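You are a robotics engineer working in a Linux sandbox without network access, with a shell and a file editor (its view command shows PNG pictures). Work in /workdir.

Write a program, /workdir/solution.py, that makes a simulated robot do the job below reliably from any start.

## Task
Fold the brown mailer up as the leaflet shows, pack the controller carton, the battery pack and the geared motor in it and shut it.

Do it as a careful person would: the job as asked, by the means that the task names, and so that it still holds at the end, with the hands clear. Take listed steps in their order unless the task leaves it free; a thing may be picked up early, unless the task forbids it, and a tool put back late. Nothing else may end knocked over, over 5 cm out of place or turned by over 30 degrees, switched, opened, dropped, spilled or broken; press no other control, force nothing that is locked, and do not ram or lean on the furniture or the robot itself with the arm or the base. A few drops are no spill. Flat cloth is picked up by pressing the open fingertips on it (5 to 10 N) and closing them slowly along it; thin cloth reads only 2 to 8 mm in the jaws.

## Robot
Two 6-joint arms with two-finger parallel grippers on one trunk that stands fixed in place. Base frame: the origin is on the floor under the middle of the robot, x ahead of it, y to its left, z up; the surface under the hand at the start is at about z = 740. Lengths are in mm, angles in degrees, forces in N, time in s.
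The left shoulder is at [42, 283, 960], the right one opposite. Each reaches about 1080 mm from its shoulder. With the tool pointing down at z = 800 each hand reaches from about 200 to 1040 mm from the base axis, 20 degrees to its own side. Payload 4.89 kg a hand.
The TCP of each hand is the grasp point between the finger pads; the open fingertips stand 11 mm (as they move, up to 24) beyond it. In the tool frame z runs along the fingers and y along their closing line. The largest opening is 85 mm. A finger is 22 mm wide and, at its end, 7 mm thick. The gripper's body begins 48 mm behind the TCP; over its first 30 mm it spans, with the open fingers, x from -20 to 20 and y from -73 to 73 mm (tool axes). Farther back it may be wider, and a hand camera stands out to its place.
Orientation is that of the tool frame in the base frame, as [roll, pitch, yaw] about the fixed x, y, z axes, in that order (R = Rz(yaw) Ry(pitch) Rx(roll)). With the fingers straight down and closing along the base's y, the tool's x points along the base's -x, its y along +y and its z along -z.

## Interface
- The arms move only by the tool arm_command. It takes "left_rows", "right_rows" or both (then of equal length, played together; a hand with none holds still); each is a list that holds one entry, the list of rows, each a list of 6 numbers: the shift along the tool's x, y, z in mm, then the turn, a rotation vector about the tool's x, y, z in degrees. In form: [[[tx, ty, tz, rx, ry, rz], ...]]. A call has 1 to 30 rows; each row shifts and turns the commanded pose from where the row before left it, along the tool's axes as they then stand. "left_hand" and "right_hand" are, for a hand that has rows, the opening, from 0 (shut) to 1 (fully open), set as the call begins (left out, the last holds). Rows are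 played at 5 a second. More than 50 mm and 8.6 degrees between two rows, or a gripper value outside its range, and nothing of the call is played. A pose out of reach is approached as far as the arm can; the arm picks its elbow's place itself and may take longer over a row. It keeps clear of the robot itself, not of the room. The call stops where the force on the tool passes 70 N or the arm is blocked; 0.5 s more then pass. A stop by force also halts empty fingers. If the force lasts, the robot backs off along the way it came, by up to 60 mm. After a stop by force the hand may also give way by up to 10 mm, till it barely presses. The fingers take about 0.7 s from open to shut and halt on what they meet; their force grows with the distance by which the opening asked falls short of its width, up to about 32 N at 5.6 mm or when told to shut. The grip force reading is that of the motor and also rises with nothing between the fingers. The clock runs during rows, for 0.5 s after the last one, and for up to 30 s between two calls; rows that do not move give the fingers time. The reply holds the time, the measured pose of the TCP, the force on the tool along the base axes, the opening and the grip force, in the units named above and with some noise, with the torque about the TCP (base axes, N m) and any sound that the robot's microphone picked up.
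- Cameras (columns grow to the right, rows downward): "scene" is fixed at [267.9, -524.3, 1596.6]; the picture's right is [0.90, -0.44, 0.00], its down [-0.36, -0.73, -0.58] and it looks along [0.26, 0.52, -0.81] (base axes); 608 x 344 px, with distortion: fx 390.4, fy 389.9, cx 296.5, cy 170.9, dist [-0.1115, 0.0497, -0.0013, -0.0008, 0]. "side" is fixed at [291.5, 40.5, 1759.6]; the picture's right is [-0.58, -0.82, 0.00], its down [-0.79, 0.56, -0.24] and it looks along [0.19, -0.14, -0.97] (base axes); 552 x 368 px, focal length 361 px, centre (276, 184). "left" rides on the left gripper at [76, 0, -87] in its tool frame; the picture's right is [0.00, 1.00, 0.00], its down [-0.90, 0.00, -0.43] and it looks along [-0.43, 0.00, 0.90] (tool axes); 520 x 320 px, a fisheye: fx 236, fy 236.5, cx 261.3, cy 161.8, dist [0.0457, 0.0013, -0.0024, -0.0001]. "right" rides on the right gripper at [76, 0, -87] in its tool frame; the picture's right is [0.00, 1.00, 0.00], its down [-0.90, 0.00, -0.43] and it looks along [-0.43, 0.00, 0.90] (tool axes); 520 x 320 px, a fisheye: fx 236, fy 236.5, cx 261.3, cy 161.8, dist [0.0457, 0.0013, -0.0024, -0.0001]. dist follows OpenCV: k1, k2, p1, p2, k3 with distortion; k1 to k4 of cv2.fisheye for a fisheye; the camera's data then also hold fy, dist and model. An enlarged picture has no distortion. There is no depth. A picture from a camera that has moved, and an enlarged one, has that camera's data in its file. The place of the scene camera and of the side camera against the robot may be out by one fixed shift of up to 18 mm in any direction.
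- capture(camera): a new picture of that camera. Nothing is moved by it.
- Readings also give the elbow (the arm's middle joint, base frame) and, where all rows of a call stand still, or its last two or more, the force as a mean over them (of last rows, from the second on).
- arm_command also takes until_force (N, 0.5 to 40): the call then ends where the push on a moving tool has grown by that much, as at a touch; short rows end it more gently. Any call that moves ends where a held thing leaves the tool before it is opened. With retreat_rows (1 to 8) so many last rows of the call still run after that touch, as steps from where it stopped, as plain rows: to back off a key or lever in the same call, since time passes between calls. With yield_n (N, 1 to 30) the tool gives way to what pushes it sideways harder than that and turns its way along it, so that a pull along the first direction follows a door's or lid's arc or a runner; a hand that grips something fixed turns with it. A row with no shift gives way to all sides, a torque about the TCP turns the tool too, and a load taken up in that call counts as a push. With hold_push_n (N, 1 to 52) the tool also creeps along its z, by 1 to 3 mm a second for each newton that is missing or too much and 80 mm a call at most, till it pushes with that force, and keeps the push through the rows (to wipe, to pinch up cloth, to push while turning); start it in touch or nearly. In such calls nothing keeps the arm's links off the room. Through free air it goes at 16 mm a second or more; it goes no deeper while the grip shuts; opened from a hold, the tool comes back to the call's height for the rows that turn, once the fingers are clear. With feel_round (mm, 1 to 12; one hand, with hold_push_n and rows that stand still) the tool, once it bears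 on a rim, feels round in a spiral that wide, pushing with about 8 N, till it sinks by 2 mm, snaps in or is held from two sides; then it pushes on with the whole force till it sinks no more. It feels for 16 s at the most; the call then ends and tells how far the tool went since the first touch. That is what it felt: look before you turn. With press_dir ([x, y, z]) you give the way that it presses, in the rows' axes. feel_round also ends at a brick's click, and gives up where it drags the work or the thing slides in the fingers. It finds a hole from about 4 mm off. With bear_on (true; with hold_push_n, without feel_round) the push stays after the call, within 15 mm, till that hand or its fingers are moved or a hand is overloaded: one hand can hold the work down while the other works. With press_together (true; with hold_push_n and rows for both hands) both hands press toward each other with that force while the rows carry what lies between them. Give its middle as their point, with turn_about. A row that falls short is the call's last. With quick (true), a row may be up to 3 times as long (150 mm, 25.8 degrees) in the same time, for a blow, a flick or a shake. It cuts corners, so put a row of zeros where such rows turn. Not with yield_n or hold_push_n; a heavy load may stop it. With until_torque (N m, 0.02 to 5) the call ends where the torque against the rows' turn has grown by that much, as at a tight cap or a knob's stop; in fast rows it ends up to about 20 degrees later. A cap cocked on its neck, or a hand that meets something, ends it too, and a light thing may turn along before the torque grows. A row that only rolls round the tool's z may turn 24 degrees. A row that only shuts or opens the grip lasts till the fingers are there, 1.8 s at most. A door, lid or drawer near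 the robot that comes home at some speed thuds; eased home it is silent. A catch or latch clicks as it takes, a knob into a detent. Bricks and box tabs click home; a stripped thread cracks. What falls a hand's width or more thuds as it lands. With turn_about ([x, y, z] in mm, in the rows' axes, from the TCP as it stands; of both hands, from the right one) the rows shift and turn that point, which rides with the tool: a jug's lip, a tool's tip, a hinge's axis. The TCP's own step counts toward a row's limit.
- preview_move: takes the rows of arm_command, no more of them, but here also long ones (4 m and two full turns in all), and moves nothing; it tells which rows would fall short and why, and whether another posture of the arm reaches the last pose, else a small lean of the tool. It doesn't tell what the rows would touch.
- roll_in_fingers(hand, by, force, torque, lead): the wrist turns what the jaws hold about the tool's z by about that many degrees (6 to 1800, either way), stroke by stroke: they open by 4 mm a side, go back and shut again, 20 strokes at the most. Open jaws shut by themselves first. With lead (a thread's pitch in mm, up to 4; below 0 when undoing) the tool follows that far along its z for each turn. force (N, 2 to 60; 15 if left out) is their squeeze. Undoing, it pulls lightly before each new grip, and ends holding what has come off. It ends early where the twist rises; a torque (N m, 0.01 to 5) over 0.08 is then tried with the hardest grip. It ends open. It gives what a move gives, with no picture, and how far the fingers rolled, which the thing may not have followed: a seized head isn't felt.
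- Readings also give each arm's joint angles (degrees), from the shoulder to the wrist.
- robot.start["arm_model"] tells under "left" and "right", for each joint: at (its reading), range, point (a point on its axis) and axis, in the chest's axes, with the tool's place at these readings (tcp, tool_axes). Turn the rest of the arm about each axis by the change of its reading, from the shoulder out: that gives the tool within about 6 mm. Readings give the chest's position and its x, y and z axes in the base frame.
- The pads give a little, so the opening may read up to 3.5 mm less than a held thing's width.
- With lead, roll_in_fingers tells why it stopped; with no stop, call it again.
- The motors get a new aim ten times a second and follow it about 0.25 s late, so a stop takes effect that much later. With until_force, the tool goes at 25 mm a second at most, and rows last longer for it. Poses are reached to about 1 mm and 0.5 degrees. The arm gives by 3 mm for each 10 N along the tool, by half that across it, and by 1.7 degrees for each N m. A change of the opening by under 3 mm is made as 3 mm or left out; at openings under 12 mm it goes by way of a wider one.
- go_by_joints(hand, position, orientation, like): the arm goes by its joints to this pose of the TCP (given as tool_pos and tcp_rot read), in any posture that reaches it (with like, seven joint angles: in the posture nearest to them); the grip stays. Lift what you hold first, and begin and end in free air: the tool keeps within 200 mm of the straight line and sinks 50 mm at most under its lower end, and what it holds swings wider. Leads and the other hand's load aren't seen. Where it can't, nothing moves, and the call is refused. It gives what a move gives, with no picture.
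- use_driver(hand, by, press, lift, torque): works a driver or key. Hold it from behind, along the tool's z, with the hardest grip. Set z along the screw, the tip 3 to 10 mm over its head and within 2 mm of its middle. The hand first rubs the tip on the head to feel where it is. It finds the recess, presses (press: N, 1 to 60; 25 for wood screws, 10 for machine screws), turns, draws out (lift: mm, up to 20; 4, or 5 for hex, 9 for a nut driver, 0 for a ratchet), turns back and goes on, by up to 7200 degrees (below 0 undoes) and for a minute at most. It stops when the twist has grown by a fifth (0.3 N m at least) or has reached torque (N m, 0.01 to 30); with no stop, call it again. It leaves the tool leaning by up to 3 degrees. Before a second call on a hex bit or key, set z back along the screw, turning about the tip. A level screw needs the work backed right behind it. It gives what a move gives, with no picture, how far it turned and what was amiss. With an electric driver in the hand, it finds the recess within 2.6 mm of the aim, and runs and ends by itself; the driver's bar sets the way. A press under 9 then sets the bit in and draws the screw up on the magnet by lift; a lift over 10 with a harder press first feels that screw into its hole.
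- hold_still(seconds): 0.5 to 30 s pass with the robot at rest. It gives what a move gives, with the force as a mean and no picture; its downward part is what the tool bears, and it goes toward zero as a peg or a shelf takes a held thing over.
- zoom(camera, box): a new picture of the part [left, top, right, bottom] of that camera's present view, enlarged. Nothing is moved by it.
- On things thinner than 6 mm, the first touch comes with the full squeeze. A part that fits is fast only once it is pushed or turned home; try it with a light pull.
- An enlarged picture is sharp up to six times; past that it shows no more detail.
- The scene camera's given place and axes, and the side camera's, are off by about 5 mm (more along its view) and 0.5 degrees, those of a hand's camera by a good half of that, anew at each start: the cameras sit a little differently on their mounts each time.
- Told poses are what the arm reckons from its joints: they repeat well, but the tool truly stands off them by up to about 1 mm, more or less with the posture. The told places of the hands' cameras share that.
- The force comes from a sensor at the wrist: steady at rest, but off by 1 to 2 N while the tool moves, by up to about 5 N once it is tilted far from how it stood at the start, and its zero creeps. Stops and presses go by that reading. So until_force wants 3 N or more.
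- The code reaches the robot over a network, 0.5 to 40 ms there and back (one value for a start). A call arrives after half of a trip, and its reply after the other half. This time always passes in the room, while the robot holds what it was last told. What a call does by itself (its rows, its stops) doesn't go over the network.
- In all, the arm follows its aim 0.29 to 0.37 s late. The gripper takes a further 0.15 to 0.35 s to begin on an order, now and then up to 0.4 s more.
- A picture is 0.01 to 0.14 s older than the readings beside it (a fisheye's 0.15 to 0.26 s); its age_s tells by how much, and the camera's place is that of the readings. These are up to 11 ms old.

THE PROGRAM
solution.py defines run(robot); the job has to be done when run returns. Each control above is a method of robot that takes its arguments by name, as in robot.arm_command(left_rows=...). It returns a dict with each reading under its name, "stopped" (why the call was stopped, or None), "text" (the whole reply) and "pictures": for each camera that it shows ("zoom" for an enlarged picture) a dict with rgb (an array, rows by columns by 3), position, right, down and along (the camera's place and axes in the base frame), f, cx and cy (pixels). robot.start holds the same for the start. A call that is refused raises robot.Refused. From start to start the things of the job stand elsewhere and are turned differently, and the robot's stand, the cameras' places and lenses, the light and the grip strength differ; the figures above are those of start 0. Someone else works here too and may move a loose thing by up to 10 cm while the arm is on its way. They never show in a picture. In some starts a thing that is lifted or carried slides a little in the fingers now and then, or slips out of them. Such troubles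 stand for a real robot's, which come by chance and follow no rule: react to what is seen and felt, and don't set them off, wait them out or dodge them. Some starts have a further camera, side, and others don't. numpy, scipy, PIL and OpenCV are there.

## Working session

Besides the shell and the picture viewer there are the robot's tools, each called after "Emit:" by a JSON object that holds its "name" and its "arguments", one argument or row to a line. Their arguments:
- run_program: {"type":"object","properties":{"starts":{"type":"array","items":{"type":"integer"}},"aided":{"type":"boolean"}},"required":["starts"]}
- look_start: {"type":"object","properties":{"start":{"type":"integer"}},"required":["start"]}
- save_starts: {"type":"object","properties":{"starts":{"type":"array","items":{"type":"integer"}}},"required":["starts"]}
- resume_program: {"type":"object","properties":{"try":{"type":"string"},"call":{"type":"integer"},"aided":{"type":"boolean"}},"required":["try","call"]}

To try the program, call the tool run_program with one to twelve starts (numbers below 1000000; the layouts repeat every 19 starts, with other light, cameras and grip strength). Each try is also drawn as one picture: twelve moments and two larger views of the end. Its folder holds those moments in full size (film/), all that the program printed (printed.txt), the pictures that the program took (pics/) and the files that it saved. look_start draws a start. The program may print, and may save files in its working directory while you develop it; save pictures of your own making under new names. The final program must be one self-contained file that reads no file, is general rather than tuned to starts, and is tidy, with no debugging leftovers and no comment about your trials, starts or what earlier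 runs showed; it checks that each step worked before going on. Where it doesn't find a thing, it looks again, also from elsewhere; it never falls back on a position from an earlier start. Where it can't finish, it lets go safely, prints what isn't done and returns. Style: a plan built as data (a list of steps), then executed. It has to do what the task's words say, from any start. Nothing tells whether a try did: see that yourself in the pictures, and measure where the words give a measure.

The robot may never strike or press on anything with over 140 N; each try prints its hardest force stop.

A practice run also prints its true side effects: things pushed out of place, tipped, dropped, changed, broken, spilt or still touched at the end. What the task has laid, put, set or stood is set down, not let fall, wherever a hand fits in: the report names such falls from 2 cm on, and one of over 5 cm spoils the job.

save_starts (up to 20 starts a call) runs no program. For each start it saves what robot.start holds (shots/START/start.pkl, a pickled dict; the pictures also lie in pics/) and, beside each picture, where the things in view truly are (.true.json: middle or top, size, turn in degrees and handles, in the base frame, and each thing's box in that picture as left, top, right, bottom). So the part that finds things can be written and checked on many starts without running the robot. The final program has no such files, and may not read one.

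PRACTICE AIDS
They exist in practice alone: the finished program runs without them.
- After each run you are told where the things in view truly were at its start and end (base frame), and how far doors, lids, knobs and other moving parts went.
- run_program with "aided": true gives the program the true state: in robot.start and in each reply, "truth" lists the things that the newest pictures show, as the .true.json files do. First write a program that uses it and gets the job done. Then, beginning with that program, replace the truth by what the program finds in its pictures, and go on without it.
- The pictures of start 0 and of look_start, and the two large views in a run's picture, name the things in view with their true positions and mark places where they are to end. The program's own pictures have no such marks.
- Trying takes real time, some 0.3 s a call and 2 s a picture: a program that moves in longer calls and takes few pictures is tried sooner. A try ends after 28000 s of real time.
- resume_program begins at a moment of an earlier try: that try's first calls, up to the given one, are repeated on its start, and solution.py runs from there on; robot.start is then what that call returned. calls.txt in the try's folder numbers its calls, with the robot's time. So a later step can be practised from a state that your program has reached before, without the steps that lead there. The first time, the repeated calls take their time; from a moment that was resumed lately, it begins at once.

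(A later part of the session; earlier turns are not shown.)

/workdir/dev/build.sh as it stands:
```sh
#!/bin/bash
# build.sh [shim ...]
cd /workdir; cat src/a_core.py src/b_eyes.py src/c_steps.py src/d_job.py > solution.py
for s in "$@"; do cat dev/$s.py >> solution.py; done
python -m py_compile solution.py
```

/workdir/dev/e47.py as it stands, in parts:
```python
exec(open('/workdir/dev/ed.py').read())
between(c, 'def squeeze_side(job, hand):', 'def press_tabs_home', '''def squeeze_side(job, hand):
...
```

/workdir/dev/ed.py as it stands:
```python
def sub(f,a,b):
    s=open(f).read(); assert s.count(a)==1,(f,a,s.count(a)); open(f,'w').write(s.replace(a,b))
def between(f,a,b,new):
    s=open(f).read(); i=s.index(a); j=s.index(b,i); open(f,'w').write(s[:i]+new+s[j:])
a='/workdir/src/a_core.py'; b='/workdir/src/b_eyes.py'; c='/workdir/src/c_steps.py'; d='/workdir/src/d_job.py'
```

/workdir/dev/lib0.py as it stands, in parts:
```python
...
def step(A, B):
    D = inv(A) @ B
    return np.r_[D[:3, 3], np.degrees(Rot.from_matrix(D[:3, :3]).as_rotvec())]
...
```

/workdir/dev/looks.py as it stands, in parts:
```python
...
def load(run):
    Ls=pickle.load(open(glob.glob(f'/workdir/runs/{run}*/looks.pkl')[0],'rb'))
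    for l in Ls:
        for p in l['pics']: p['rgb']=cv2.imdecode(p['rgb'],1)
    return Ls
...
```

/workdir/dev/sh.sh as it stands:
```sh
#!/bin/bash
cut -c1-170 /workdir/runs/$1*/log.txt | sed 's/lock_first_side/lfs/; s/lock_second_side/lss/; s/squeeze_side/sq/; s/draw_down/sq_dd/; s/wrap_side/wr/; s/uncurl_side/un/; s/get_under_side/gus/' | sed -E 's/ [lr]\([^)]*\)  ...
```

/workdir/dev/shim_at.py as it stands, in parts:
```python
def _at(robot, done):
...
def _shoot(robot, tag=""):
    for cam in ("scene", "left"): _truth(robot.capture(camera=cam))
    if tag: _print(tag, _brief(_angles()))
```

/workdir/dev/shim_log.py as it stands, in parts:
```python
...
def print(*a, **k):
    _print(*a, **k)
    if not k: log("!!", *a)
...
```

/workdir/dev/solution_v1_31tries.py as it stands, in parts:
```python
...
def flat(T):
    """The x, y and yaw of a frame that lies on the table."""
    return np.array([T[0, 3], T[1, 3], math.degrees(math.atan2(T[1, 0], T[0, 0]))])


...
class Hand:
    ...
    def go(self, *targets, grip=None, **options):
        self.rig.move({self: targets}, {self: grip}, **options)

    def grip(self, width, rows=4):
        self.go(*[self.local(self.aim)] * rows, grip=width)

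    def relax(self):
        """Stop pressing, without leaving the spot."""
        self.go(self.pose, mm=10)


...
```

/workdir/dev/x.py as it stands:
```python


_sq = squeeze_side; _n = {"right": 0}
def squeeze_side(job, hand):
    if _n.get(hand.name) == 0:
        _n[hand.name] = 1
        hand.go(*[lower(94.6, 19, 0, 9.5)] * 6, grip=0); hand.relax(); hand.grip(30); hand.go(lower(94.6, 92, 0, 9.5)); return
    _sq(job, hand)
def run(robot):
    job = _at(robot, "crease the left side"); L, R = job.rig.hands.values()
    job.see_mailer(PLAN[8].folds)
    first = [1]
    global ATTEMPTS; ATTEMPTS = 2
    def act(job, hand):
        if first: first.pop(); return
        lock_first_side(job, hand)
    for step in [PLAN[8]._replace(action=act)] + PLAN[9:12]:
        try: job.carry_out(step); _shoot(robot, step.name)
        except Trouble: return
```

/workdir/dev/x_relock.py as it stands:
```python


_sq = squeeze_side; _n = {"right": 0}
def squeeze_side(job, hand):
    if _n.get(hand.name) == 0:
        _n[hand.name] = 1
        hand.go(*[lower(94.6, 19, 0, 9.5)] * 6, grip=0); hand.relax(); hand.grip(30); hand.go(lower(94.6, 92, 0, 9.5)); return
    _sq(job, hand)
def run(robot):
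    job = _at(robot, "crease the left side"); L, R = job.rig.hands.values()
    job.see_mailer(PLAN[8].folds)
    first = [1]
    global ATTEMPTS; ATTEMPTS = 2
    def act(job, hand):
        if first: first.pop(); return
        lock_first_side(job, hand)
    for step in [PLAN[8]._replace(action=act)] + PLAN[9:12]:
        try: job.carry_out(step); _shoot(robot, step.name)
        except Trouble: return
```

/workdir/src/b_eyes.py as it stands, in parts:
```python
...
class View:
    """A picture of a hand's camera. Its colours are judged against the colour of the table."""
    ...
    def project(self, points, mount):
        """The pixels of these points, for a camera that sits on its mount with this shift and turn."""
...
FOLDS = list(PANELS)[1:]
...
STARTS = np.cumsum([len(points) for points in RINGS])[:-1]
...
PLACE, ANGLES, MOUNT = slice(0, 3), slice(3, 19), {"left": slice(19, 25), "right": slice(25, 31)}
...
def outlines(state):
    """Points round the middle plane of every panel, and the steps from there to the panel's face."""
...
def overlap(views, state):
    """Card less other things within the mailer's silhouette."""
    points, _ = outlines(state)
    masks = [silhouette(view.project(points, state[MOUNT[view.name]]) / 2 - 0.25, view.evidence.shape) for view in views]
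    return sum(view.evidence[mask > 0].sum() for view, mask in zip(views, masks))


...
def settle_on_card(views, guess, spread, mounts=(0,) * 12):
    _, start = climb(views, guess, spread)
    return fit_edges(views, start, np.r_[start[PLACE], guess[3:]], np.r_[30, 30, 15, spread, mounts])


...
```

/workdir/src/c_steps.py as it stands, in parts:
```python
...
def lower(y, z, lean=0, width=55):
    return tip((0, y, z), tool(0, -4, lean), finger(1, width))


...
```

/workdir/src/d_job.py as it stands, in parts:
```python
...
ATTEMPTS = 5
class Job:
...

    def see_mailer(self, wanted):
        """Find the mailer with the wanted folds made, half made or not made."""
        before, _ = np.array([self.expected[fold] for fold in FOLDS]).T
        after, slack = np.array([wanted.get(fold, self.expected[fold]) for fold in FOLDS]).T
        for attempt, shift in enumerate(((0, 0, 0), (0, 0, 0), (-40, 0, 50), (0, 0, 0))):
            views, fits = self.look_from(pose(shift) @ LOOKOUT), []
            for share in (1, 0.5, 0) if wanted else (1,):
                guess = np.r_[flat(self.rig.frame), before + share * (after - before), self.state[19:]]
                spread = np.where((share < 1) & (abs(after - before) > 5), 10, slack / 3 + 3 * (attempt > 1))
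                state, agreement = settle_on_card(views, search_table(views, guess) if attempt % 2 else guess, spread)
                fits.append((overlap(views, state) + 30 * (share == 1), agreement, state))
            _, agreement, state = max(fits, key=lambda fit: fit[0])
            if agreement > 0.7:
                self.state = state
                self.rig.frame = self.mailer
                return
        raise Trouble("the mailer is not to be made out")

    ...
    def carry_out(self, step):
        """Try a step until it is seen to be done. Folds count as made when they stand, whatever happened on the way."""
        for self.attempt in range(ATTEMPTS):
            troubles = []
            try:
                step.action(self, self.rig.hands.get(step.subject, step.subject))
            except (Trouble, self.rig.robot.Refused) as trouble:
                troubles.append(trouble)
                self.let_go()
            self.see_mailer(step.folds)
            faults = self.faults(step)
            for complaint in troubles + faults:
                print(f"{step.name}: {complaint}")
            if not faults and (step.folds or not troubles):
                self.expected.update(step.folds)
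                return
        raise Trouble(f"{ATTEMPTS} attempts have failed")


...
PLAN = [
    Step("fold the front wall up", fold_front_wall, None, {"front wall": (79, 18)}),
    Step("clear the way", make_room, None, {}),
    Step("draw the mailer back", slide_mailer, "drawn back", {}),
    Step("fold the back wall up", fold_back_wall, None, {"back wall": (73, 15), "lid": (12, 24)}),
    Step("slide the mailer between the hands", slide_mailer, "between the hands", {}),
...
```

Emit:
{"name": "resume_program", "arguments": {
  "try": "081_start731004",
  "call": 202,
  "aided": true
}}

```text
start 731004: the program ran to its end; ended at 491 s after 80 calls; force stops 0; side effects: none; picture: runs/094_start731004/film.png
truly, at the start (base frame, mm): brown mailer middle [360.0, 31.0, 741.0], turned -108.0 degrees; controller carton middle [416.0, -311.0, 749.0], turned 142.0 degrees; brown mailer inside top [363.0, 30.0, 743.0], turned -108.0 degrees; battery pack middle [534.0, 186.0, 749.0], turned 161.0 degrees; geared motor middle [345.0, 326.0, 749.0], turned 52.0 degrees; brown mailer right lid wing middle [501.0, -125.0, 741.0], turned to 0.0 degrees (shut 90.0, open 0.0); brown mailer tuck flap middle [615.0, -49.0, 741.0], turned to -0.0 degrees (shut 90.0, open 0.0); leaflet middle [783.0, -31.0, 873.0], turned -92.0 degrees; brown mailer lid middle [533.0, -23.0, 741.0], turned to -0.0 degrees (shut 90.0, open 0.0); brown mailer right back ear middle [410.0, -107.0, 741.0], turned to 0.0 degrees (shut 90.0, open 0.0); brown mailer back wall middle [447.0, 4.0, 741.0], turned to -0.0 degrees (shut 90.0, open 0.0); brown mailer left lid wing middle [565.0, 78.0, 741.0], turned to 0.0 degrees (shut 90.0, open 0.0); brown mailer right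 outer wall middle [322.0, -89.0, 741.0], turned to -0.0 degrees (shut 90.0, open 0.0); brown mailer right wall top middle [311.0, -123.0, 741.0], turned to 0.0 degrees (shut 90.0, open 0.0); brown mailer left back ear middle [481.0, 115.0, 741.0], turned to 0.0 degrees (shut 90.0, open 0.0); brown mailer right inner wall middle [300.0, -157.0, 741.0], turned to 0.0 degrees (shut 90.0, open 0.0)
truly, at the end (base frame, mm): brown mailer middle [439.0, 22.0, 741.0], turned -90.0 degrees; controller carton middle [416.0, -311.0, 749.0], turned 142.0 degrees; brown mailer inside top [443.0, 22.0, 743.0], turned -90.0 degrees; battery pack middle [520.0, 315.0, 749.0], turned 161.0 degrees; geared motor middle [345.0, 326.0, 749.0], turned 52.0 degrees; brown mailer right lid wing middle [531.0, -85.0, 856.0], turned to 0.0 degrees (shut 90.0, open 0.0); brown mailer left lid wing middle [532.0, 128.0, 856.0], turned to -0.7 degrees (shut 90.0, open 0.0); brown mailer tuck flap middle [576.0, 21.0, 929.0], turned to 0.9 degrees (shut 90.0, open 0.0); brown mailer left wall top middle [439.0, 112.0, 807.0], turned to 85.2 degrees (shut 90.0, open 0.0); brown mailer lid middle [531.0, 22.0, 855.0], turned to -28.7 degrees (shut 90.0, open 0.0); brown mailer left outer wall middle [439.0, 116.0, 774.0], turned to 89.6 degrees (shut 90.0, open 0.0); brown mailer left inner wall middle [439.0, 108.0, 775.0], turned to 94.2 degrees (shut 90.0, open 0.0); brown mailer right front ear middle [404.0, -69.0, 774.0], turned to 86.6 degrees (shut 90.0, open 0.0); brown mailer right back ear middle [473.0, -70.0, 774.0], turned to 84.8 degrees (shut 90.0, open 0.0); brown mailer right inner wall middle [438.0, -175.0, 750.0], turned to 0.2 degrees (shut 90.0, open 0.0); brown mailer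 right wall top middle [438.0, -140.0, 747.0], turned to 0.6 degrees (shut 90.0, open 0.0)
truly, parts that move: brown mailer right lid wing turns from 90 (shut) to 0 (open) degrees: 0 at the start, 0 to 0 on the way, 0 at the end; brown mailer tuck flap turns from 90 (shut) to 0 (open) degrees: -0 at the start, -0 to 1 on the way, 0.9 at the end; brown mailer lid turns from 90 (shut) to 0 (open) degrees: -0 at the start, -54.5 to -0 on the way, -28.7 at the end; brown mailer right back ear turns from 90 (shut) to 0 (open) degrees: 0 at the start, 0 to 91.6 on the way, 84.8 at the end; brown mailer back wall turns from 90 (shut) to 0 (open) degrees: -0 at the start, -0 to 92.3 on the way, 86.8 at the end; brown mailer left lid wing turns from 90 (shut) to 0 (open) degrees: 0 at the start, -0.8 to 0 on the way, -0.7 at the end; brown mailer right outer wall turns from 90 (shut) to 0 (open) degrees: -0 at the start, -0 to 5.3 on the way, 4.5 at the end; brown mailer right wall top turns from 90 (shut) to 0 (open) degrees: 0 at the start, 0 to 0.7 on the way, 0.6 at the end
lock the left side wall: the left outer wall stands at 50 degrees
lock the left side wall: the left wall top stands at 55 degrees
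lock the left side wall: the left inner wall stands at 47 degrees
lock the left side wall: the back wall stands at 73 degrees
lock the left side wall: the left outer wall stands at 97 degrees
lock the left side wall: the left wall top stands at 45 degrees
lock the left side wall: the left inner wall stands at 43 degrees
```

```bash
cd /workdir && dev/sh.sh 094 'sq|un:|palm|press_tabs|!!|==' | tail -n +12 | cut -c1-140 | head -90
```

```text
466 sq:708 L(2,89,16) e2,-1,-0 w9.1 | liw=119 lwt=60 @2,-1,0 t0
468 sq:714 L(2,89,15) e2,-1,15 F-9,5,39 w9.1 |  @2,-1,0 t0
468 sq:714 L(2,89,16) e2,-1,19 F-11,7,51 w9.1 |  @2,-1,0 t0
469 sq:714 L(2,89,15) e2,-1,22 F-12,7,57 w9.1 | liw=117 lwt=62 @2,-1,0 t0
470 sq:717 L(4,89,15) e2,-0,0 w9.1 |  @3,-1,-1 t0
472 press_with_palm:732 L(4,89,15) e2,-0,-0 w9.1 |  @3,-1,-1 t0
474 press_with_palm:733 L(16,89,31) F-3,-3,-8 w10.8 |  @9,1,-4 t3
476 press_with_palm:735 L(17,89,18) e2,-1,11 F-2,2,24 w10.8 | liw=115 lwt=65 @9,-1,-4 t0
477 press_with_palm:735 L(17,89,17) e1,-1,15 F-3,3,33 w10.8 | liw=111 lwt=69 @9,-1,-4 t0
478 press_with_palm:735 L(16,88,14) e2,-1,17 F-5,3,42 w11.3 | liw=94 lwt=86 @9,-1,-4 t0 heard: click, click
480 press_with_palm:738 L(17,89,25) e3,-1,-1 F-2,-3,-8 w11.3 |  @10,1,-4 t3
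482 sq:722 L(17,89,26) e3,-1,-1 w30.0 |  @4,-1,-2 t0
483 sq:723 L(2,89,94) e2,-1,1 w30.0 |  @4,-1,-1 t0
!! lock the left side wall: the left outer wall stands at 97 degrees
!! lock the left side wall: the left wall top stands at 45 degrees
!! lock the left side wall: the left inner wall stands at 43 degrees
```

```bash
cd /workdir && cat dev/shim_eyes.py; sed -n 1,175p src/b_eyes.py; ls runs/094_start731004
```

```text
# ======================= dev: log what the eyes see
import time as _t
_look = Job.look
def _lk(self, *hands):
    cap = self.rig.robot.capture; pics = []
    class R:
        def capture(s, camera):
            r = cap(camera=camera); _truth(r); pics.append(dict(r["pictures"][camera], name=camera)); return r
        def __getattr__(s, k): return getattr(real, k)
    real = self.rig.robot; self.rig.robot = R()
    try: v = _look(self, *hands)
    finally: self.rig.robot = real
    f = sys._getframe(1)
    while f.f_code.co_name == "look_from": f = f.f_back
    _keep(f.f_code.co_name, pics, self, state=self.state.copy(), expected=dict(self.expected), wanted=f.f_locals.get("wanted"), frame=self.rig.frame); return v
Job.look = _lk
def _after(name):
    real = getattr(Job, name)
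    def f(self, *a):
        out = real(self, *a); o = f"   seen {flat(self.mailer)} {_brief(self.folds)}"
        if "brown mailer" in _T:
            A = _angles(); o += f" ERR {flat(inv(_frame()) @ self.mailer)} " + _brief({n: v - A[n] for n, v in self.folds.items() if n in A and abs(v - A[n]) > 4})
        log(o, *([self.state[19:], {p.name[0]: flat(F) for p, F in self.parts.items()}] if name == "survey" else [])); return out
    setattr(Job, name, f)
_after("see_mailer"); _after("survey")
_spot = Job.spot
def _sp(self, parts, views):
    out = _spot(self, parts, views)
    for part in parts if views and sys._getframe(3).f_code.co_name != "survey" else []:
        if part in out: log("   part", part.name, "MISSING"); continue
        F = self.parts[part]; t = _T.get(part.name)
        log("   part", part.name, flat(inv(self.mailer) @ F).round(), *(["ERR", flat(inv(on_table(*t["centre"][:2], (t["yaw"] + 90) % 180 - 90)) @ F).round(), t["centre"][2], t["tilt"]] if t else []))
    return out
Job.spot = _sp


# ---------------------------------------------------------------- pictures

TABLE_TOP = np.mgrid[250:900:15, -460:461:15, TABLE:TABLE + 1].reshape(3, -1).T
SHUT_FINGERS = np.array([(244, 174), (278, 174), (305, 236), (470, 300), (470, 320), (50, 320), (50, 300), (217, 236)])


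def sample(image, pixels):
    pixels = np.asarray(pixels, np.float32)
    return cv2.remap(image, pixels[..., 0], pixels[..., 1], cv2.INTER_LINEAR)


class View:
    """A picture of a hand's camera. Its colours are judged against the colour of the table."""

    def __init__(self, name, picture):
        self.name, self.lens = name, picture
        self.told = pose(picture["position"], np.column_stack([picture[key] for key in ("right", "down", "along")]))
        self.rgb = cv2.GaussianBlur(picture["rgb"].astype(np.float32), (0, 0), 0.6)
        self.usable = np.float32(cv2.GaussianBlur(self.rgb, (0, 0), 1).max(axis=2) > 36)
        self.usable[:2] = self.usable[-2:] = 0
        cv2.fillPoly(self.usable, [SHUT_FINGERS], 0)
        spots = self.project(TABLE_TOP, np.zeros(6))[None]
        colours = sample(cv2.blur(self.rgb, (5, 5)), spots)[sample(self.usable, spots) > 0.9] + 3
        bright = colours[colours[:, 1] > 0.7 * np.percentile(colours[:, 1], 70)]
        coolest = np.argsort(bright[:, 0] / bright[:, 2])[:len(bright) * 2 // 5]
        self.tint = np.log((self.rgb + 3) / np.median(bright[coolest], axis=0))
        red, green, blue = cv2.split(self.tint)
        self.card = np.clip(np.minimum((red - green) / 0.2, (red - blue) / 0.5), 0, 1)
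        self.evidence = cv2.resize((2.5 * self.card - 1.7) * self.usable, None, fx=0.5, fy=0.5, interpolation=cv2.INTER_AREA)

    def project(self, points, mount):
        """The pixels of these points, for a camera that sits on its mount with this shift and turn."""
        x, y, z = apply(inv(self.told @ pose(mount[:3], rot(mount[3:], 1))), points).T
        radius = np.hypot(x, y) + 1e-9
        angle = np.arctan2(radius, z)
        scale = angle * np.polyval([*self.lens["dist"][::-1], 1], angle ** 2) / radius
        return np.column_stack([self.lens["f"] * x * scale + self.lens["cx"], self.lens["fy"] * y * scale + self.lens["cy"]])


# ---------------------------------------------------------------- finding the mailer

def both_halves(half):
    return half + [(x, -y) for x, y in half[::-1]]


def blank():
    """The panels of the flat mailer: name -> the panel it hangs on, the crease's offset, the outline."""
    panels = {
        "floor": (None, None, both_halves([(-59, 93.2), (59, 93.2)])),
        "front wall": ("floor", -59 * X, both_halves([(-59, 90), (-123.5, 90), (-123.5, 11), (-118, 9), (-113, 3)])),
        "back wall": ("floor", 59 * X, both_halves([(59, 90), (124, 90)])),
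        "lid": ("back wall", 124 * X, both_halves([(124, 82), (238.6, 82)])),
        "tuck flap": ("lid", 238.6 * X, both_halves([(238.6, 77), (275, 77), (286, 74), (294, 66), (296.6, 55)]))}
    ear = [(62, 90), (121, 90), (121, 112), (119.5, 120), (106, 145), (62, 145)]
    wing = [(127, 82), (132, 101), (145, 117), (160, 129), (177, 138), (213, 138), (232, 82)]
    tabs = [(42, 227.5), (40, 231.5), (22, 231.5), (20, 227.5), (-20, 227.5), (-22, 231.5), (-40, 231.5), (-42, 227.5)]
    for side, sign in (("left", 1), ("right", -1)):
        for name, parent, outline in (
                ("front ear", "front wall", [(-x, y) for x, y in ear]),
                ("back ear", "back wall", ear),
                ("lid wing", "lid", wing),
                ("outer wall", "floor", [(-60, 93.2), (60, 93.2), (60, 158.3), (-60, 158.3)]),
                ("wall top", f"{side} outer wall", [(-57, 158.3), (57, 158.3), (57, 165), (-57, 165)]),
                ("inner wall", f"{side} wall top", [(-56, 165), (56, 165), (53.5, 227.5), *tabs, (-53.5, 227.5)])):
            panels[f"{side} {name}"] = parent, sign * outline[0][1] * Y, [(x, sign * y) for x, y in outline]
    return panels


def ring(outline):
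    corners = np.array([(x, y, 0.0) for x, y in outline])
    return np.concatenate([np.linspace(a, b, 1 + int(np.linalg.norm(b - a) / 7), endpoint=False)
                           for a, b in zip(corners, np.roll(corners, -1, axis=0))])


PANELS = blank()
FOLDS = list(PANELS)[1:]
RINGS = [ring(outline) for _, _, outline in PANELS.values()]
STARTS = np.cumsum([len(points) for points in RINGS])[:-1]
NEXT = np.concatenate([np.roll(indices, -1) for indices in np.split(np.arange(sum(map(len, RINGS))), STARTS)])
CREASES = [(parent, crease, np.cross(crease, Z) / np.linalg.norm(crease)) for parent, crease, _ in list(PANELS.values())[1:]]

# A state is one vector: the mailer's x, y and yaw, the angles of its folds, and the errors of the cameras' mounts.
PLACE, ANGLES, MOUNT = slice(0, 3), slice(3, 19), {"left": slice(19, 25), "right": slice(25, 31)}
MOUNT_SPREAD = [3, 3, 4, 0.35, 0.35, 0.35] * 2
Edges = namedtuple("Edges", "indices face across found clear")


def outlines(state):
    """Points round the middle plane of every panel, and the steps from there to the panel's face."""
    frames = {"floor": raised(on_table(*state[PLACE]), CARD / 2)}
    for name, (parent, crease, axis), angle in zip(FOLDS, CREASES, state[ANGLES]):
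        frames[name] = frames[parent] @ hinge(crease, axis, angle)
    points = np.concatenate([apply(T, points) for T, points in zip(frames.values(), RINGS)])
    normals = np.repeat([T[:3, 2] for T in frames.values()], list(map(len, RINGS)), axis=0)
    return points, normals * CARD / 2


def silhouette(pixels, shape):
    mask = np.zeros(shape, np.uint8)
    for polygon in np.split(np.int32(pixels * 16), STARTS):
        cv2.fillPoly(mask, [polygon], 1, shift=4)
    return mask


def overlap(views, state):
    """Card less other things within the mailer's silhouette."""
    points, _ = outlines(state)
    masks = [silhouette(view.project(points, state[MOUNT[view.name]]) / 2 - 0.25, view.evidence.shape) for view in views]
    return sum(view.evidence[mask > 0].sum() for view, mask in zip(views, masks))


def climb(views, guess, spread):
    """Change one number of the state at a time while that covers more card. Returns the score and the state."""
    def score(state):
        return overlap(views, state) - 20 * np.log1p(((state - guess)[ANGLES] / (spread + 0.01)) ** 2).sum()

    changes = np.diag([1, 1, 0.4] + [1.5] * 28)
    shifts, bends = list(changes[PLACE]), list(changes[ANGLES][spread > 2])
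    state, best = guess, score(guess)
    for stride, moves in ((24, shifts), (8, shifts), (3, shifts), (8, shifts + bends), (3, shifts + bends)):
        for _ in range(6):
            before = best
            for move in moves:
                for trial in (state + stride * move, state - stride * move):
                    if (value := score(trial)) > best:
                        state, best = trial, value
                        break
            if best < before + 3:
                break
    return best, state


def find_edges(view, state, reach):
    """Where the card really ends, across the silhouette that the state predicts."""
    points, faces = outlines(state)
    mount = state[MOUNT[view.name]]
    corners = view.project(points, mount)
    pixels, across = (corners + corners[NEXT]) / 2, (corners[NEXT] - corners)[:, ::-1] * (1, -1)
    across /= np.linalg.norm(across, axis=1, keepdims=True) + 1e-9
    mask = np.float32(silhouette(3 * corners, 3 * np.array(view.card.shape)))
    covered = sample(mask, 3 * (pixels[:, None] + across[:, None] * np.array([[-2.2], [-0.7], [0.7], [2.2]]))) @ [1, 1, -1, -1]
    across *= np.sign(covered)[:, None]
    face = np.sign(((view.project(points + faces, mount) - corners) * across).sum(axis=1))

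    offsets = np.arange(-reach - 2.5, reach + 2.6, 0.5)
    line = pixels[:, None] + across[:, None] * offsets[:, None]
    shown = (abs(covered) > 1.8) & (sample(view.usable, line).min(axis=1) > 0.5)
    rgb, card, offsets = sample(view.rgb, line), sample(view.card, line), offsets[5:-5]
    strength = np.linalg.norm(rgb[:, 6:-4] - rgb[:, 4:-6], axis=2) * np.clip(card[:, 3:-7] - card[:, 7:-3], 0, 0.5)
    peak = np.argmax(strength / (1 + (offsets / reach) ** 2), axis=1)
    weight = strength ** 2 * (abs(np.arange(len(offsets)) - peak[:, None]) <= 2) + 1e-9
    found = pixels + across * (weight @ offsets / weight.sum(axis=1))[:, None]
    clear = (card[:, :-10] - card[:, 10:])[np.arange(len(peak)), peak] > 0.35
    return Edges(np.flatnonzero(shown), face[shown, None], across[shown], found[shown], clear[shown])


def fit_edges(views, start, guess, spread):
    """Lay the silhouette on the card's edges. Returns the state and the share of the edge that agrees with it."""
    def misses(change):
        state = guess + change @ free
        points, faces = outlines(state)
        middles, result = (points + points[NEXT]) / 2, []
        for view, edge in zip(views, edges):
            pixels = view.project(middles[edge.indices] + faces[edge.indices] * edge.face, state[MOUNT[view.name]])
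            result += [((pixels - edge.found) * edge.across).sum(axis=1)]
        return np.concatenate(result)

    free, change = np.diag(spread)[spread > 0], (start - guess)[spread > 0] / spread[spread > 0]
    for reach in (8, 7, 5, 4, 3, 2.5, 2.5):
        edges = [find_edges(view, guess + change @ free, reach) for view in views]
        miss, clear, unit = misses(change), np.concatenate([edge.clear for edge in edges]), np.eye(len(free))
        slope = np.array([misses(change + 0.01 * step) - miss for step in unit]) / 0.01
        weighted = slope * 0.5 * clear / (1 + (3 * miss / reach) ** 2)
calls.txt
film
film.png
log.txt
looks.pkl
pics
printed.txt
solution.py
```

```bash
cd /workdir && sed -n 175,200p src/b_eyes.py; cat > dev/replay.py <<'EOF'
import sys, pickle, cv2, numpy as np
src="".join(open(f'/workdir/src/{n}.py').read() for n in ('a_core','b_eyes','c_steps','d_job'))
exec(src)
np.set_printoptions(precision=0, suppress=True, linewidth=200)
L=pickle.load(open(sys.argv[1]+'/looks.pkl','rb')); lk=L[int(sys.argv[2])]
views=[View(p['name'], dict(p, rgb=cv2.imdecode(p['rgb'],1))) for p in lk['pics']]
exp,wanted=lk['expected'],lk['wanted']
before,_=np.array([exp[f] for f in FOLDS]).T
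after,slack=np.array([wanted.get(f,exp[f]) for f in FOLDS]).T
out=[]
for share in (1,.5,0):
    guess=np.r_[flat(lk['frame']), before+share*(after-before), lk['state'][19:]]
    spread=np.where((share<1)&(abs(after-before)>5),10,slack/3)
    st,ag=settle_on_card(views,guess,spread)
    print(share, round(overlap(views,st)), round(ag,2), st[:3], {k:round(v) for k,v in zip(FOLDS,st[ANGLES]) if abs(v)>2})
    row=[]
    for v in views:
        im=cv2.resize(np.uint8(v.rgb),None,fx=1.5,fy=1.5)
        px=v.project(outlines(st)[0], st[MOUNT[v.name]])*1.5
        for poly in np.split(np.int32(px),STARTS): cv2.polylines(im,[poly],True,(0,255,0),1)
        row.append(im)
    out.append(np.hstack(row))
cv2.imwrite('/tmp/v.png', np.vstack(out[:2])[:,:,::-1])
EOF
python dev/replay.py runs/094_start731004 -1
```

```text
        weighted = slope * 0.5 * clear / (1 + (3 * miss / reach) ** 2)
        change = change - np.linalg.solve(weighted @ slope.T + unit, weighted @ miss + change)
    return guess + change @ free, (clear & (abs(misses(change)) < 1.2)).sum() / max(len(clear), 60)


def settle_on_card(views, guess, spread, mounts=(0,) * 12):
    _, start = climb(views, guess, spread)
    return fit_edges(views, start, np.r_[start[PLACE], guess[3:]], np.r_[30, 30, 15, spread, mounts])


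def search_table(views, state):
    """The place on a coarse grid at which a mailer that is folded like this covers the most card."""
    places = np.mgrid[280:800:60, -360:361:60, -60:61:24].reshape(3, -1).T
    return max((np.r_[place, state[3:]] for place in places), key=lambda trial: overlap(views, trial))


# ---------------------------------------------------------------- finding the parts

# In the mailer a part is set down at "y" and then pushed sideways to "berth", give or take "play".
Part = namedtuple("Part", "name length width y berth play")
CARTON = Part("controller carton", 74, 50, -15, -47.5, 7)
BATTERY = Part("battery pack", 68, 33, 25, 54, 7)
MOTOR = Part("geared motor", 66, 22.5, 7.5, 7.5, 18)
PARTS = CARTON, BATTERY, MOTOR


1 6991 0.75 [438.  20.  -0.] {'front wall': 88, 'back wall': 88, 'lid': -31, 'left front ear': 87, 'left back ear': 87, 'left lid wing': -2, 'left outer wall': 92, 'left wall top': 93, 'left inner wall': 86, 'right front ear': 86, 'right back ear': 88, 'right outer wall': 4}
0.5 7038 0.83 [438.  20.  -0.] {'front wall': 88, 'back wall': 89, 'lid': -32, 'left front ear': 87, 'left back ear': 87, 'left lid wing': -2, 'left outer wall': 97, 'left wall top': 45, 'left inner wall': 43, 'right front ear': 86, 'right back ear': 88, 'right outer wall': 4}
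0 6538 0.62 [438.  21.  -0.] {'front wall': 88, 'back wall': 52, 'lid': 26, 'tuck flap': -20, 'left front ear': 87, 'left back ear': 87, 'left lid wing': 11, 'left outer wall': 83, 'left wall top': 9, 'left inner wall': 8, 'right front ear': 86, 'right back ear': 98, 'right lid wing': 11, 'right outer wall': 4}
```

View /tmp/v.png

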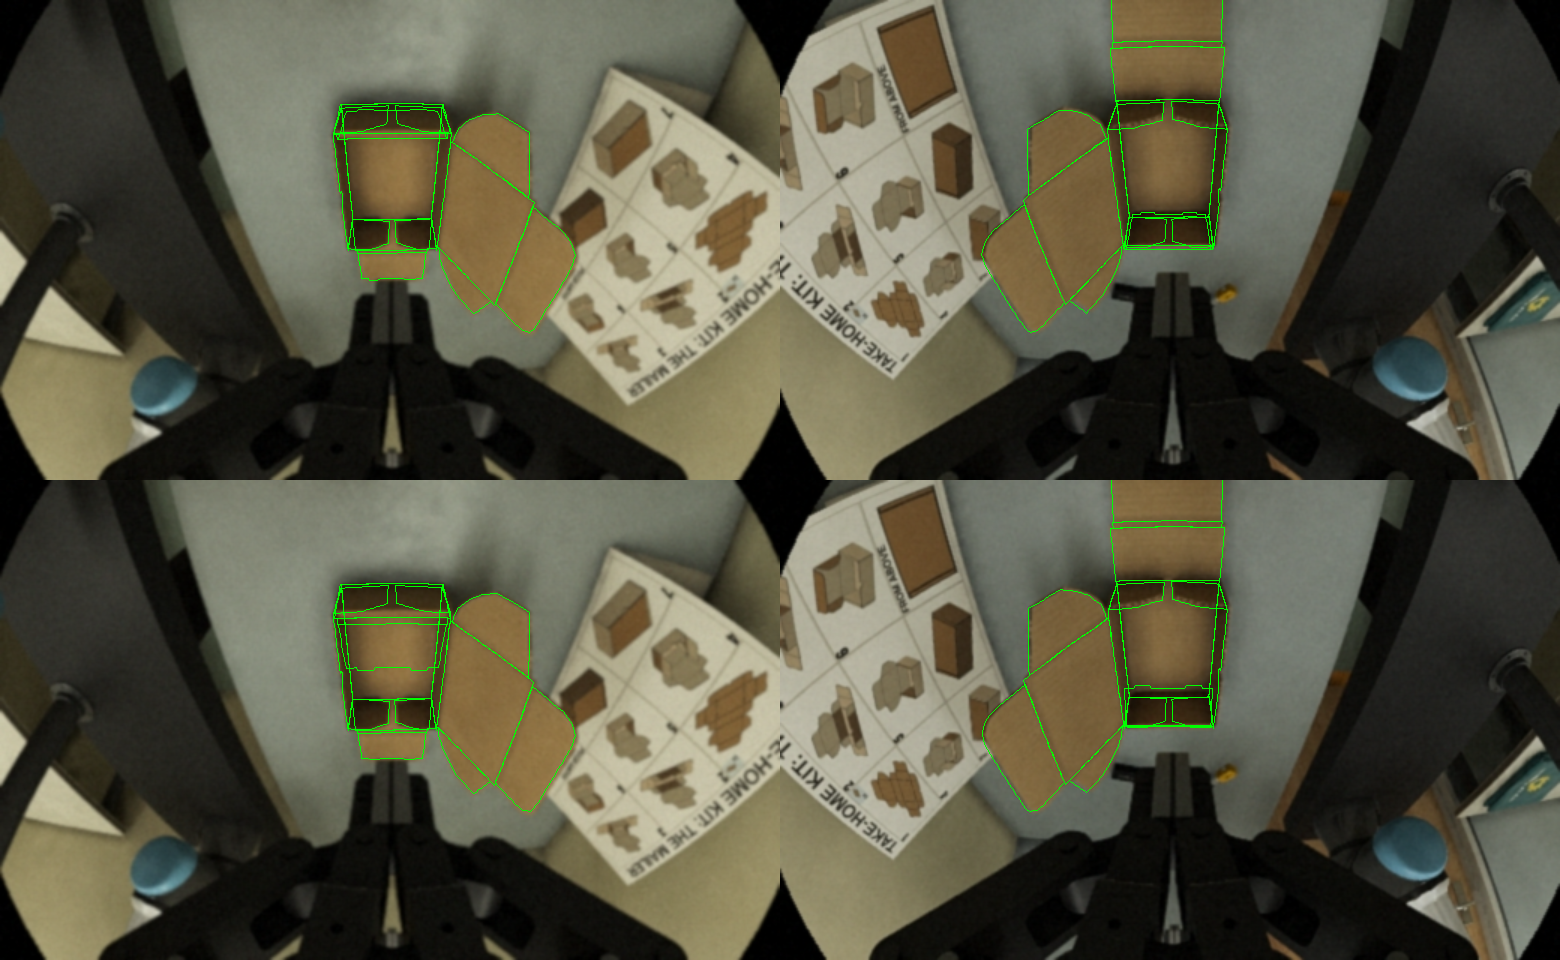

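```bash
cd /workdir && nproc; ls -d runs/*/looks.pkl | wc -l; ls -d runs/0[5-7]*/looks.pkl | tr '\n' ' ' | sed 's/runs\///g; s/\/looks.pkl//g'; cat > dev/margins.py <<'EOF'
import sys, pickle, cv2, numpy as np, glob
from multiprocessing import Pool
cv2.setNumThreads(1)
src="".join(open(f'/workdir/src/{n}.py').read() for n in ('a_core','b_eyes','c_steps','d_job'))
exec(src)
def one(path):
    out=[]
    for i,lk in enumerate(pickle.load(open(path,'rb'))):
        exp,wanted=lk.get('expected'),lk.get('wanted')
        if not wanted or lk['tag']!='see_mailer' or not lk['state'][19:].any(): continue
        views=[View(p['name'], dict(p, rgb=cv2.imdecode(p['rgb'],1))) for p in lk['pics']]
        before,_=np.array([exp[f] for f in FOLDS]).T
        after,slack=np.array([wanted.get(f,exp[f]) for f in FOLDS]).T
        sc=[];ok=[]
        for share in (1,.5,0):
            guess=np.r_[flat(lk['frame']), before+share*(after-before), lk['state'][19:]]
            spread=np.where((share<1)&(abs(after-before)>5),10,slack/3)
            st,ag=settle_on_card(views,guess,spread); sc.append(overlap(views,st))
            F=dict(zip(FOLDS,st[ANGLES])); ok.append(all(abs(F[f]-a)<=s+3 for f,(a,s) in wanted.items()))
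        T=lk['truth']; true=all(abs(T[f]['now']-a)<=s+12 for f,(a,s) in wanted.items() if f in T and 'now' in T[f])
        rivals=[s for s,o in zip(sc[1:],ok[1:]) if not o]
        out.append((next(iter(wanted))+str(len(wanted)), true, ok[0], round(sc[0]-max(rivals)) if rivals else 9999, path.split('/')[1], i))
    return out
if __name__=='__main__':
    R=sum(Pool().map(one, sorted(glob.glob('runs/0[5-7]*/looks.pkl')), 1),[])
    pickle.dump(R,open('/tmp/margins.pkl','wb'))
    for k in dict.fromkeys(r[0] for r in R):
        print(k,'done:',sorted(r[3] for r in R if r[0]==k and r[1])[:8],'n',sum(r[0]==k for r in R),'| not done:',[(r[2],r[3]) for r in R if r[0]==k and not r[1]][:12])
EOF
OMP_NUM_THREADS=1 OPENBLAS_NUM_THREADS=1 timeout 560 python dev/margins.py
```

```text
2
47
057_start0 058_start0 059_start23 059_start27 059_start31 059_start35 060_start23 060_start35 061_start23 061_start35 062_start35 063_start20 063_start21 063_start23 063_start24 064_start19 064_start22 064_start25 064_start26 064_start28 064_start29 064_start37 064_start39 067_start30 067_start32 067_start33 067_start34 067_start36 067_start37 067_start39 067_start48 073_start90417 074_start90417 075_start90417 076_start90417 077_start90417 078_start90417 079_start90417 front wall1 done: [204, 205, 220, 305, 307, 342, 394, 428] n 43 | not done: [(False, -30), (False, -41), (False, -44), (False, -32), (False, -206), (False, -227), (False, -229), (False, -224), (False, -215), (False, -184), (False, -173), (False, -4)]
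back wall2 done: [330, 425, 450, 529, 670, 685, 735, 818] n 24 | not done: []
right front ear2 done: [22, 23, 23, 23, 27, 28, 29, 29] n 20 | not done: []
left front ear2 done: [22, 23, 25, 25, 25, 26, 26, 26] n 20 | not done: []
left outer wall1 done: [9999, 9999, 9999, 9999, 9999, 9999, 9999, 9999] n 20 | not done: []
left outer wall8 done: [-19, -12, -11, -5, -3, -2, -2, -2] n 20 | not done: []
right outer wall7 done: [-8, -3, -3, -2, -1, -1, -1, 0] n 20 | not done: []
left lid wing2 done: [9, 13, 13, 13, 15, 16, 16, 17] n 17 | not done: []
right lid wing1 done: [3, 6, 10, 11, 11, 11, 12, 13] n 17 | not done: []
tuck flap1 done: [9999, 9999, 9999, 9999, 9999, 9999, 9999, 9999] n 17 | not done: []
lid3 done: [150, 154, 179, 185, 188, 210, 214, 214] n 17 | not done: []
```

```bash
cd /workdir && cat > dev/e48.py <<'EOF'
exec(open('/workdir/dev/ed.py').read())
sub(d, '''    def see_mailer(self, wanted):
        """Find the mailer with the wanted folds made, half made or not made."""''', '''    def see_mailer(self, wanted, clicked=False):
        """Find the mailer with the wanted folds made, half made or not made. A click speaks for their being made."""''')
sub(d, "fits.append((overlap(views, state) + 30 * (share == 1), agreement, state))", "fits.append((overlap(views, state) + (share == 1) * (120 if clicked else 30), agreement, state))")
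sub(d, "            troubles = []\n", "            troubles, clicks = [], self.rig.clicks\n")
sub(d, "self.see_mailer(step.folds)", "self.see_mailer(step.folds, self.rig.clicks > clicks)")
EOF
python dev/e48.py; cp dev/x_relock.py dev/x.py && dev/build.sh shim_log shim_eyes shim_at x
```

```text
(no output)
```

Emit:
{"name": "resume_program", "arguments": {
  "try": "081_start731004",
  "call": 202,
  "aided": true
}}

```text
start 731004: the program ran to its end; ended at 567 s after 137 calls; force stops 0; side effects: none; picture: runs/095_start731004/film.png
truly, at the start (base frame, mm): brown mailer middle [360.0, 31.0, 741.0], turned -108.0 degrees; controller carton middle [416.0, -311.0, 749.0], turned 142.0 degrees; brown mailer inside top [363.0, 30.0, 743.0], turned -108.0 degrees; battery pack middle [534.0, 186.0, 749.0], turned 161.0 degrees; geared motor middle [345.0, 326.0, 749.0], turned 52.0 degrees; brown mailer right lid wing middle [501.0, -125.0, 741.0], turned to 0.0 degrees (shut 90.0, open 0.0); brown mailer tuck flap middle [615.0, -49.0, 741.0], turned to -0.0 degrees (shut 90.0, open 0.0); leaflet middle [783.0, -31.0, 873.0], turned -92.0 degrees; brown mailer lid middle [533.0, -23.0, 741.0], turned to -0.0 degrees (shut 90.0, open 0.0); brown mailer right back ear middle [410.0, -107.0, 741.0], turned to 0.0 degrees (shut 90.0, open 0.0); brown mailer back wall middle [447.0, 4.0, 741.0], turned to -0.0 degrees (shut 90.0, open 0.0); brown mailer left lid wing middle [565.0, 78.0, 741.0], turned to 0.0 degrees (shut 90.0, open 0.0); brown mailer right outer wall middle [322.0, -89.0, 741.0], turned to -0.0 degrees (shut 90.0, open 0.0); brown mailer right wall top middle [311.0, -123.0, 741.0], turned to 0.0 degrees (shut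 90.0, open 0.0); brown mailer left back ear middle [481.0, 115.0, 741.0], turned to 0.0 degrees (shut 90.0, open 0.0); brown mailer right inner wall middle [300.0, -157.0, 741.0], turned to 0.0 degrees (shut 90.0, open 0.0)
truly, at the end (base frame, mm): brown mailer middle [439.0, 19.0, 741.0], turned -91.0 degrees; controller carton middle [416.0, -311.0, 749.0], turned 142.0 degrees; brown mailer inside top [443.0, 19.0, 743.0], turned -91.0 degrees; battery pack middle [520.0, 315.0, 749.0], turned 161.0 degrees; geared motor middle [345.0, 326.0, 749.0], turned 52.0 degrees; brown mailer right lid wing middle [526.0, -88.0, 857.0], turned to 0.0 degrees (shut 90.0, open 0.0); brown mailer left lid wing middle [528.0, 124.0, 857.0], turned to -0.7 degrees (shut 90.0, open 0.0); brown mailer tuck flap middle [568.0, 17.0, 933.0], turned to 0.9 degrees (shut 90.0, open 0.0); brown mailer left wall top middle [440.0, 109.0, 806.0], turned to 92.2 degrees (shut 90.0, open 0.0); brown mailer right wall top middle [438.0, -72.0, 806.0], turned to 92.9 degrees (shut 90.0, open 0.0); brown mailer lid middle [527.0, 18.0, 857.0], turned to -27.8 degrees (shut 90.0, open 0.0); brown mailer left outer wall middle [440.0, 112.0, 774.0], turned to 89.6 degrees (shut 90.0, open 0.0); brown mailer right outer wall middle [438.0, -75.0, 774.0], turned to 89.6 degrees (shut 90.0, open 0.0); brown mailer left inner wall middle [440.0, 105.0, 774.0], turned to 87.1 degrees (shut 90.0, open 0.0); brown mailer right inner wall middle [438.0, -68.0, 774.0], turned to 86.4 degrees (shut 90.0, open 0.0); brown mailer right front ear middle [405.0, -71.0, 773.0], turned to 89.5 degrees (shut 90.0, open 0.0)
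truly, parts that move: brown mailer right lid wing turns from 90 (shut) to 0 (open) degrees: 0 at the start, 0 to 0 on the way, 0 at the end; brown mailer tuck flap turns from 90 (shut) to 0 (open) degrees: -0 at the start, -0 to 1 on the way, 0.9 at the end; brown mailer lid turns from 90 (shut) to 0 (open) degrees: -0 at the start, -54.6 to -0 on the way, -27.8 at the end; brown mailer right back ear turns from 90 (shut) to 0 (open) degrees: 0 at the start, 0 to 90.7 on the way, 89.5 at the end; brown mailer back wall turns from 90 (shut) to 0 (open) degrees: -0 at the start, -0 to 92.3 on the way, 89.1 at the end; brown mailer left lid wing turns from 90 (shut) to 0 (open) degrees: 0 at the start, -0.8 to 0 on the way, -0.7 at the end; brown mailer right outer wall turns from 90 (shut) to 0 (open) degrees: -0 at the start, -0 to 90.4 on the way, 89.6 at the end; brown mailer right wall top turns from 90 (shut) to 0 (open) degrees: 0 at the start, 0 to 99.7 on the way, 92.9 at the end
lock the left side wall: the left outer wall stands at 50 degrees
lock the left side wall: the left wall top stands at 55 degrees
lock the left side wall: the left inner wall stands at 47 degrees
lock the left side wall: the back wall stands at 73 degrees
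lock the left side wall bw=87 fw=87 lbe=90 lfe=90 liw=101 low=90 lwt=79 l=-29 rbe=85 rfe=87 row=5
press the left tabs home bw=88 fw=88 lbe=90 lfe=90 liw=86 low=90 lwt=93 l=-29 rbe=85 rfe=87 row=5
lock the right side wall bw=87 fw=87 lbe=90 lfe=90 liw=87 low=90 lwt=93 l=-28 rbe=90 rfe=90 riw=100 row=90 rwt=79
press the right tabs home bw=89 fw=89 lbe=90 lfe=90 liw=87 low=90 lwt=92 l=-28 rbe=90 rfe=90 riw=86 row=90 rwt=93
```

```bash
cd /workdir && dev/sh.sh 095 'sq|un:|palm|press_tabs|!!|==|gus|wr:|lss' | awk '/press the left/{p=1} p' | cut -c1-140 | head -90
```

```text
== press the left tabs home
492 press_tabs_home:746 L(-18,130,191) e2,-0,1 w0.0 | 
495 press_tabs_home:751 L(2,88,76) e2,-1,1 w0.0 | 
497 press_tabs_home:752 L(2,86,67) e2,-2,11 F-5,0,26 w0.0 | liw=86 lwt=94
498 press_tabs_home:754 L(1,87,101) w0.0 | 
== lock the right side wall
506 lss:828 L(2,89,34) e2,-1,1 w36.0 | 
508 lss:829 L(2,89,32) e2,-1,1 w9.6 | 
512 gus:650 R(0,257,75) w54.7 | 
513 gus:651 L(2,100,32) e2,-1,1 w9.6 |  @-0,4,-1 t20
514 gus:652 R(0,227,84) w54.7 |  @-0,4,0 t20
516 gus:653 L(2,89,33) e2,-1,1 w9.6 R(0,194,70) w54.7 | riw=7 row=46 rwt=8 @1,-2,0 t1
517 gus:655 L(2,89,32) e2,-1,10 F-5,3,23 w9.6 |  @1,-2,0 t1
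519 wr:692 R(-1,85,81) F0,3,0 w54.7 | rbe=90 rfe=90 riw=14 row=90 rwt=28 @1,-2,0 t1
522 wr:694 R(0,69,50) w55.2 | riw=10 rwt=99 @1,-2,0 t0
524 wr:696 R(1,74,39) F0,1,4 w44.4 | riw=27 @1,-2,0 t0
525 wr:696 R(1,81,26) e1,2,0 F0,3,5 w30.7 | riw=51 @1,-2,0 t0
526 wr:696 R(1,83,19) e1,1,2 w26.9 | riw=60 @1,-2,0 t0 stopped in row 2 (right hand): the held thing left the tool; the commanded pose is no
527 wr:696 L(2,88,32) e2,-1,9 F2,-1,25 w9.6 R(1,83,19) e1,1,2 F2,3,6 w26.9 |  @1,-2,0 t0
529 sq:1501 R(0,91,21) e-0,1,2 F-1,5,12 w9.1 | riw=110 rwt=70
530 sq:1501 R(-0,91,21) w9.1 | 
532 sq:1501 R(0,91,22) w30.0 | riw=101 rwt=78
533 sq:1501 R(-0,90,93) w30.0 | 
534 lss:832 L(2,89,32) w9.6 | 
536 lss:833 L(2,89,33) w36.5 | 
537 lss:834 L(1,90,111) w36.5 | 
== press the right tabs home
545 press_tabs_home:746 R(-20,130,191) w0.0 |  @2,2,1 t0
547 press_tabs_home:748 R(0,87,101) w36.0 |  @2,2,1 t0
548 press_tabs_home:749 R(-1,82,26) w36.0 |  @2,2,1 t0
550 sq:708 R(-0,90,17) w9.1 | lwt=92 @2,1,-0 t0 heard: click, click
551 sq:714 R(-0,90,17) e-0,-0,16 F-7,6,38 w9.1 |  @2,1,-0 t0
552 sq:717 R(-0,90,17) w9.1 |  @2,1,-0 t0
554 sq:722 R(-0,90,18) w30.0 |  @2,1,-0 t0
555 sq:723 R(-0,90,94) w30.0 |  @2,1,-0 t0
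557 press_tabs_home:751 R(-0,88,75) w0.0 |  @2,1,-0 t0
559 press_tabs_home:752 R(-0,87,67) e-0,-1,11 F-5,1,27 w0.0 | riw=86 rwt=94 @2,1,-0 t0
560 press_tabs_home:754 R(-0,88,101) w0.0 |  @2,1,-0 t0
```

```bash
cd /workdir && grep -E " (49[89]|50[0-6])\." runs/095_start731004/calls.txt
cat > dev/x.py <<'EOF'


_sq = squeeze_side; _n = {"right": 0}
def squeeze_side(job, hand):
    if _n.get(hand.name) == 0:
        _n[hand.name] = 1
        hand.go(*[lower(94.6, 19, 0, 18)] * 6, grip=18); hand.relax(); hand.grip(30); hand.go(lower(94.6, 92, 0, 9.5)); return
    _sq(job, hand)
def run(robot):
    job = _at(robot, "press the left tabs home"); L, R = job.rig.hands.values()
    job.see_mailer({})
    global ATTEMPTS; ATTEMPTS = 2
    for step in PLAN[10:12]:
        try: job.carry_out(step); _shoot(robot, step.name)
        except Trouble: return
EOF
dev/build.sh shim_log shim_eyes shim_at x
```

```text
287 501.3 s arm_command
288 502.3 s hold_still
289 502.4 s capture
290 502.4 s capture
291 502.6 s capture
292 502.6 s capture
293 506.0 s arm_command
```

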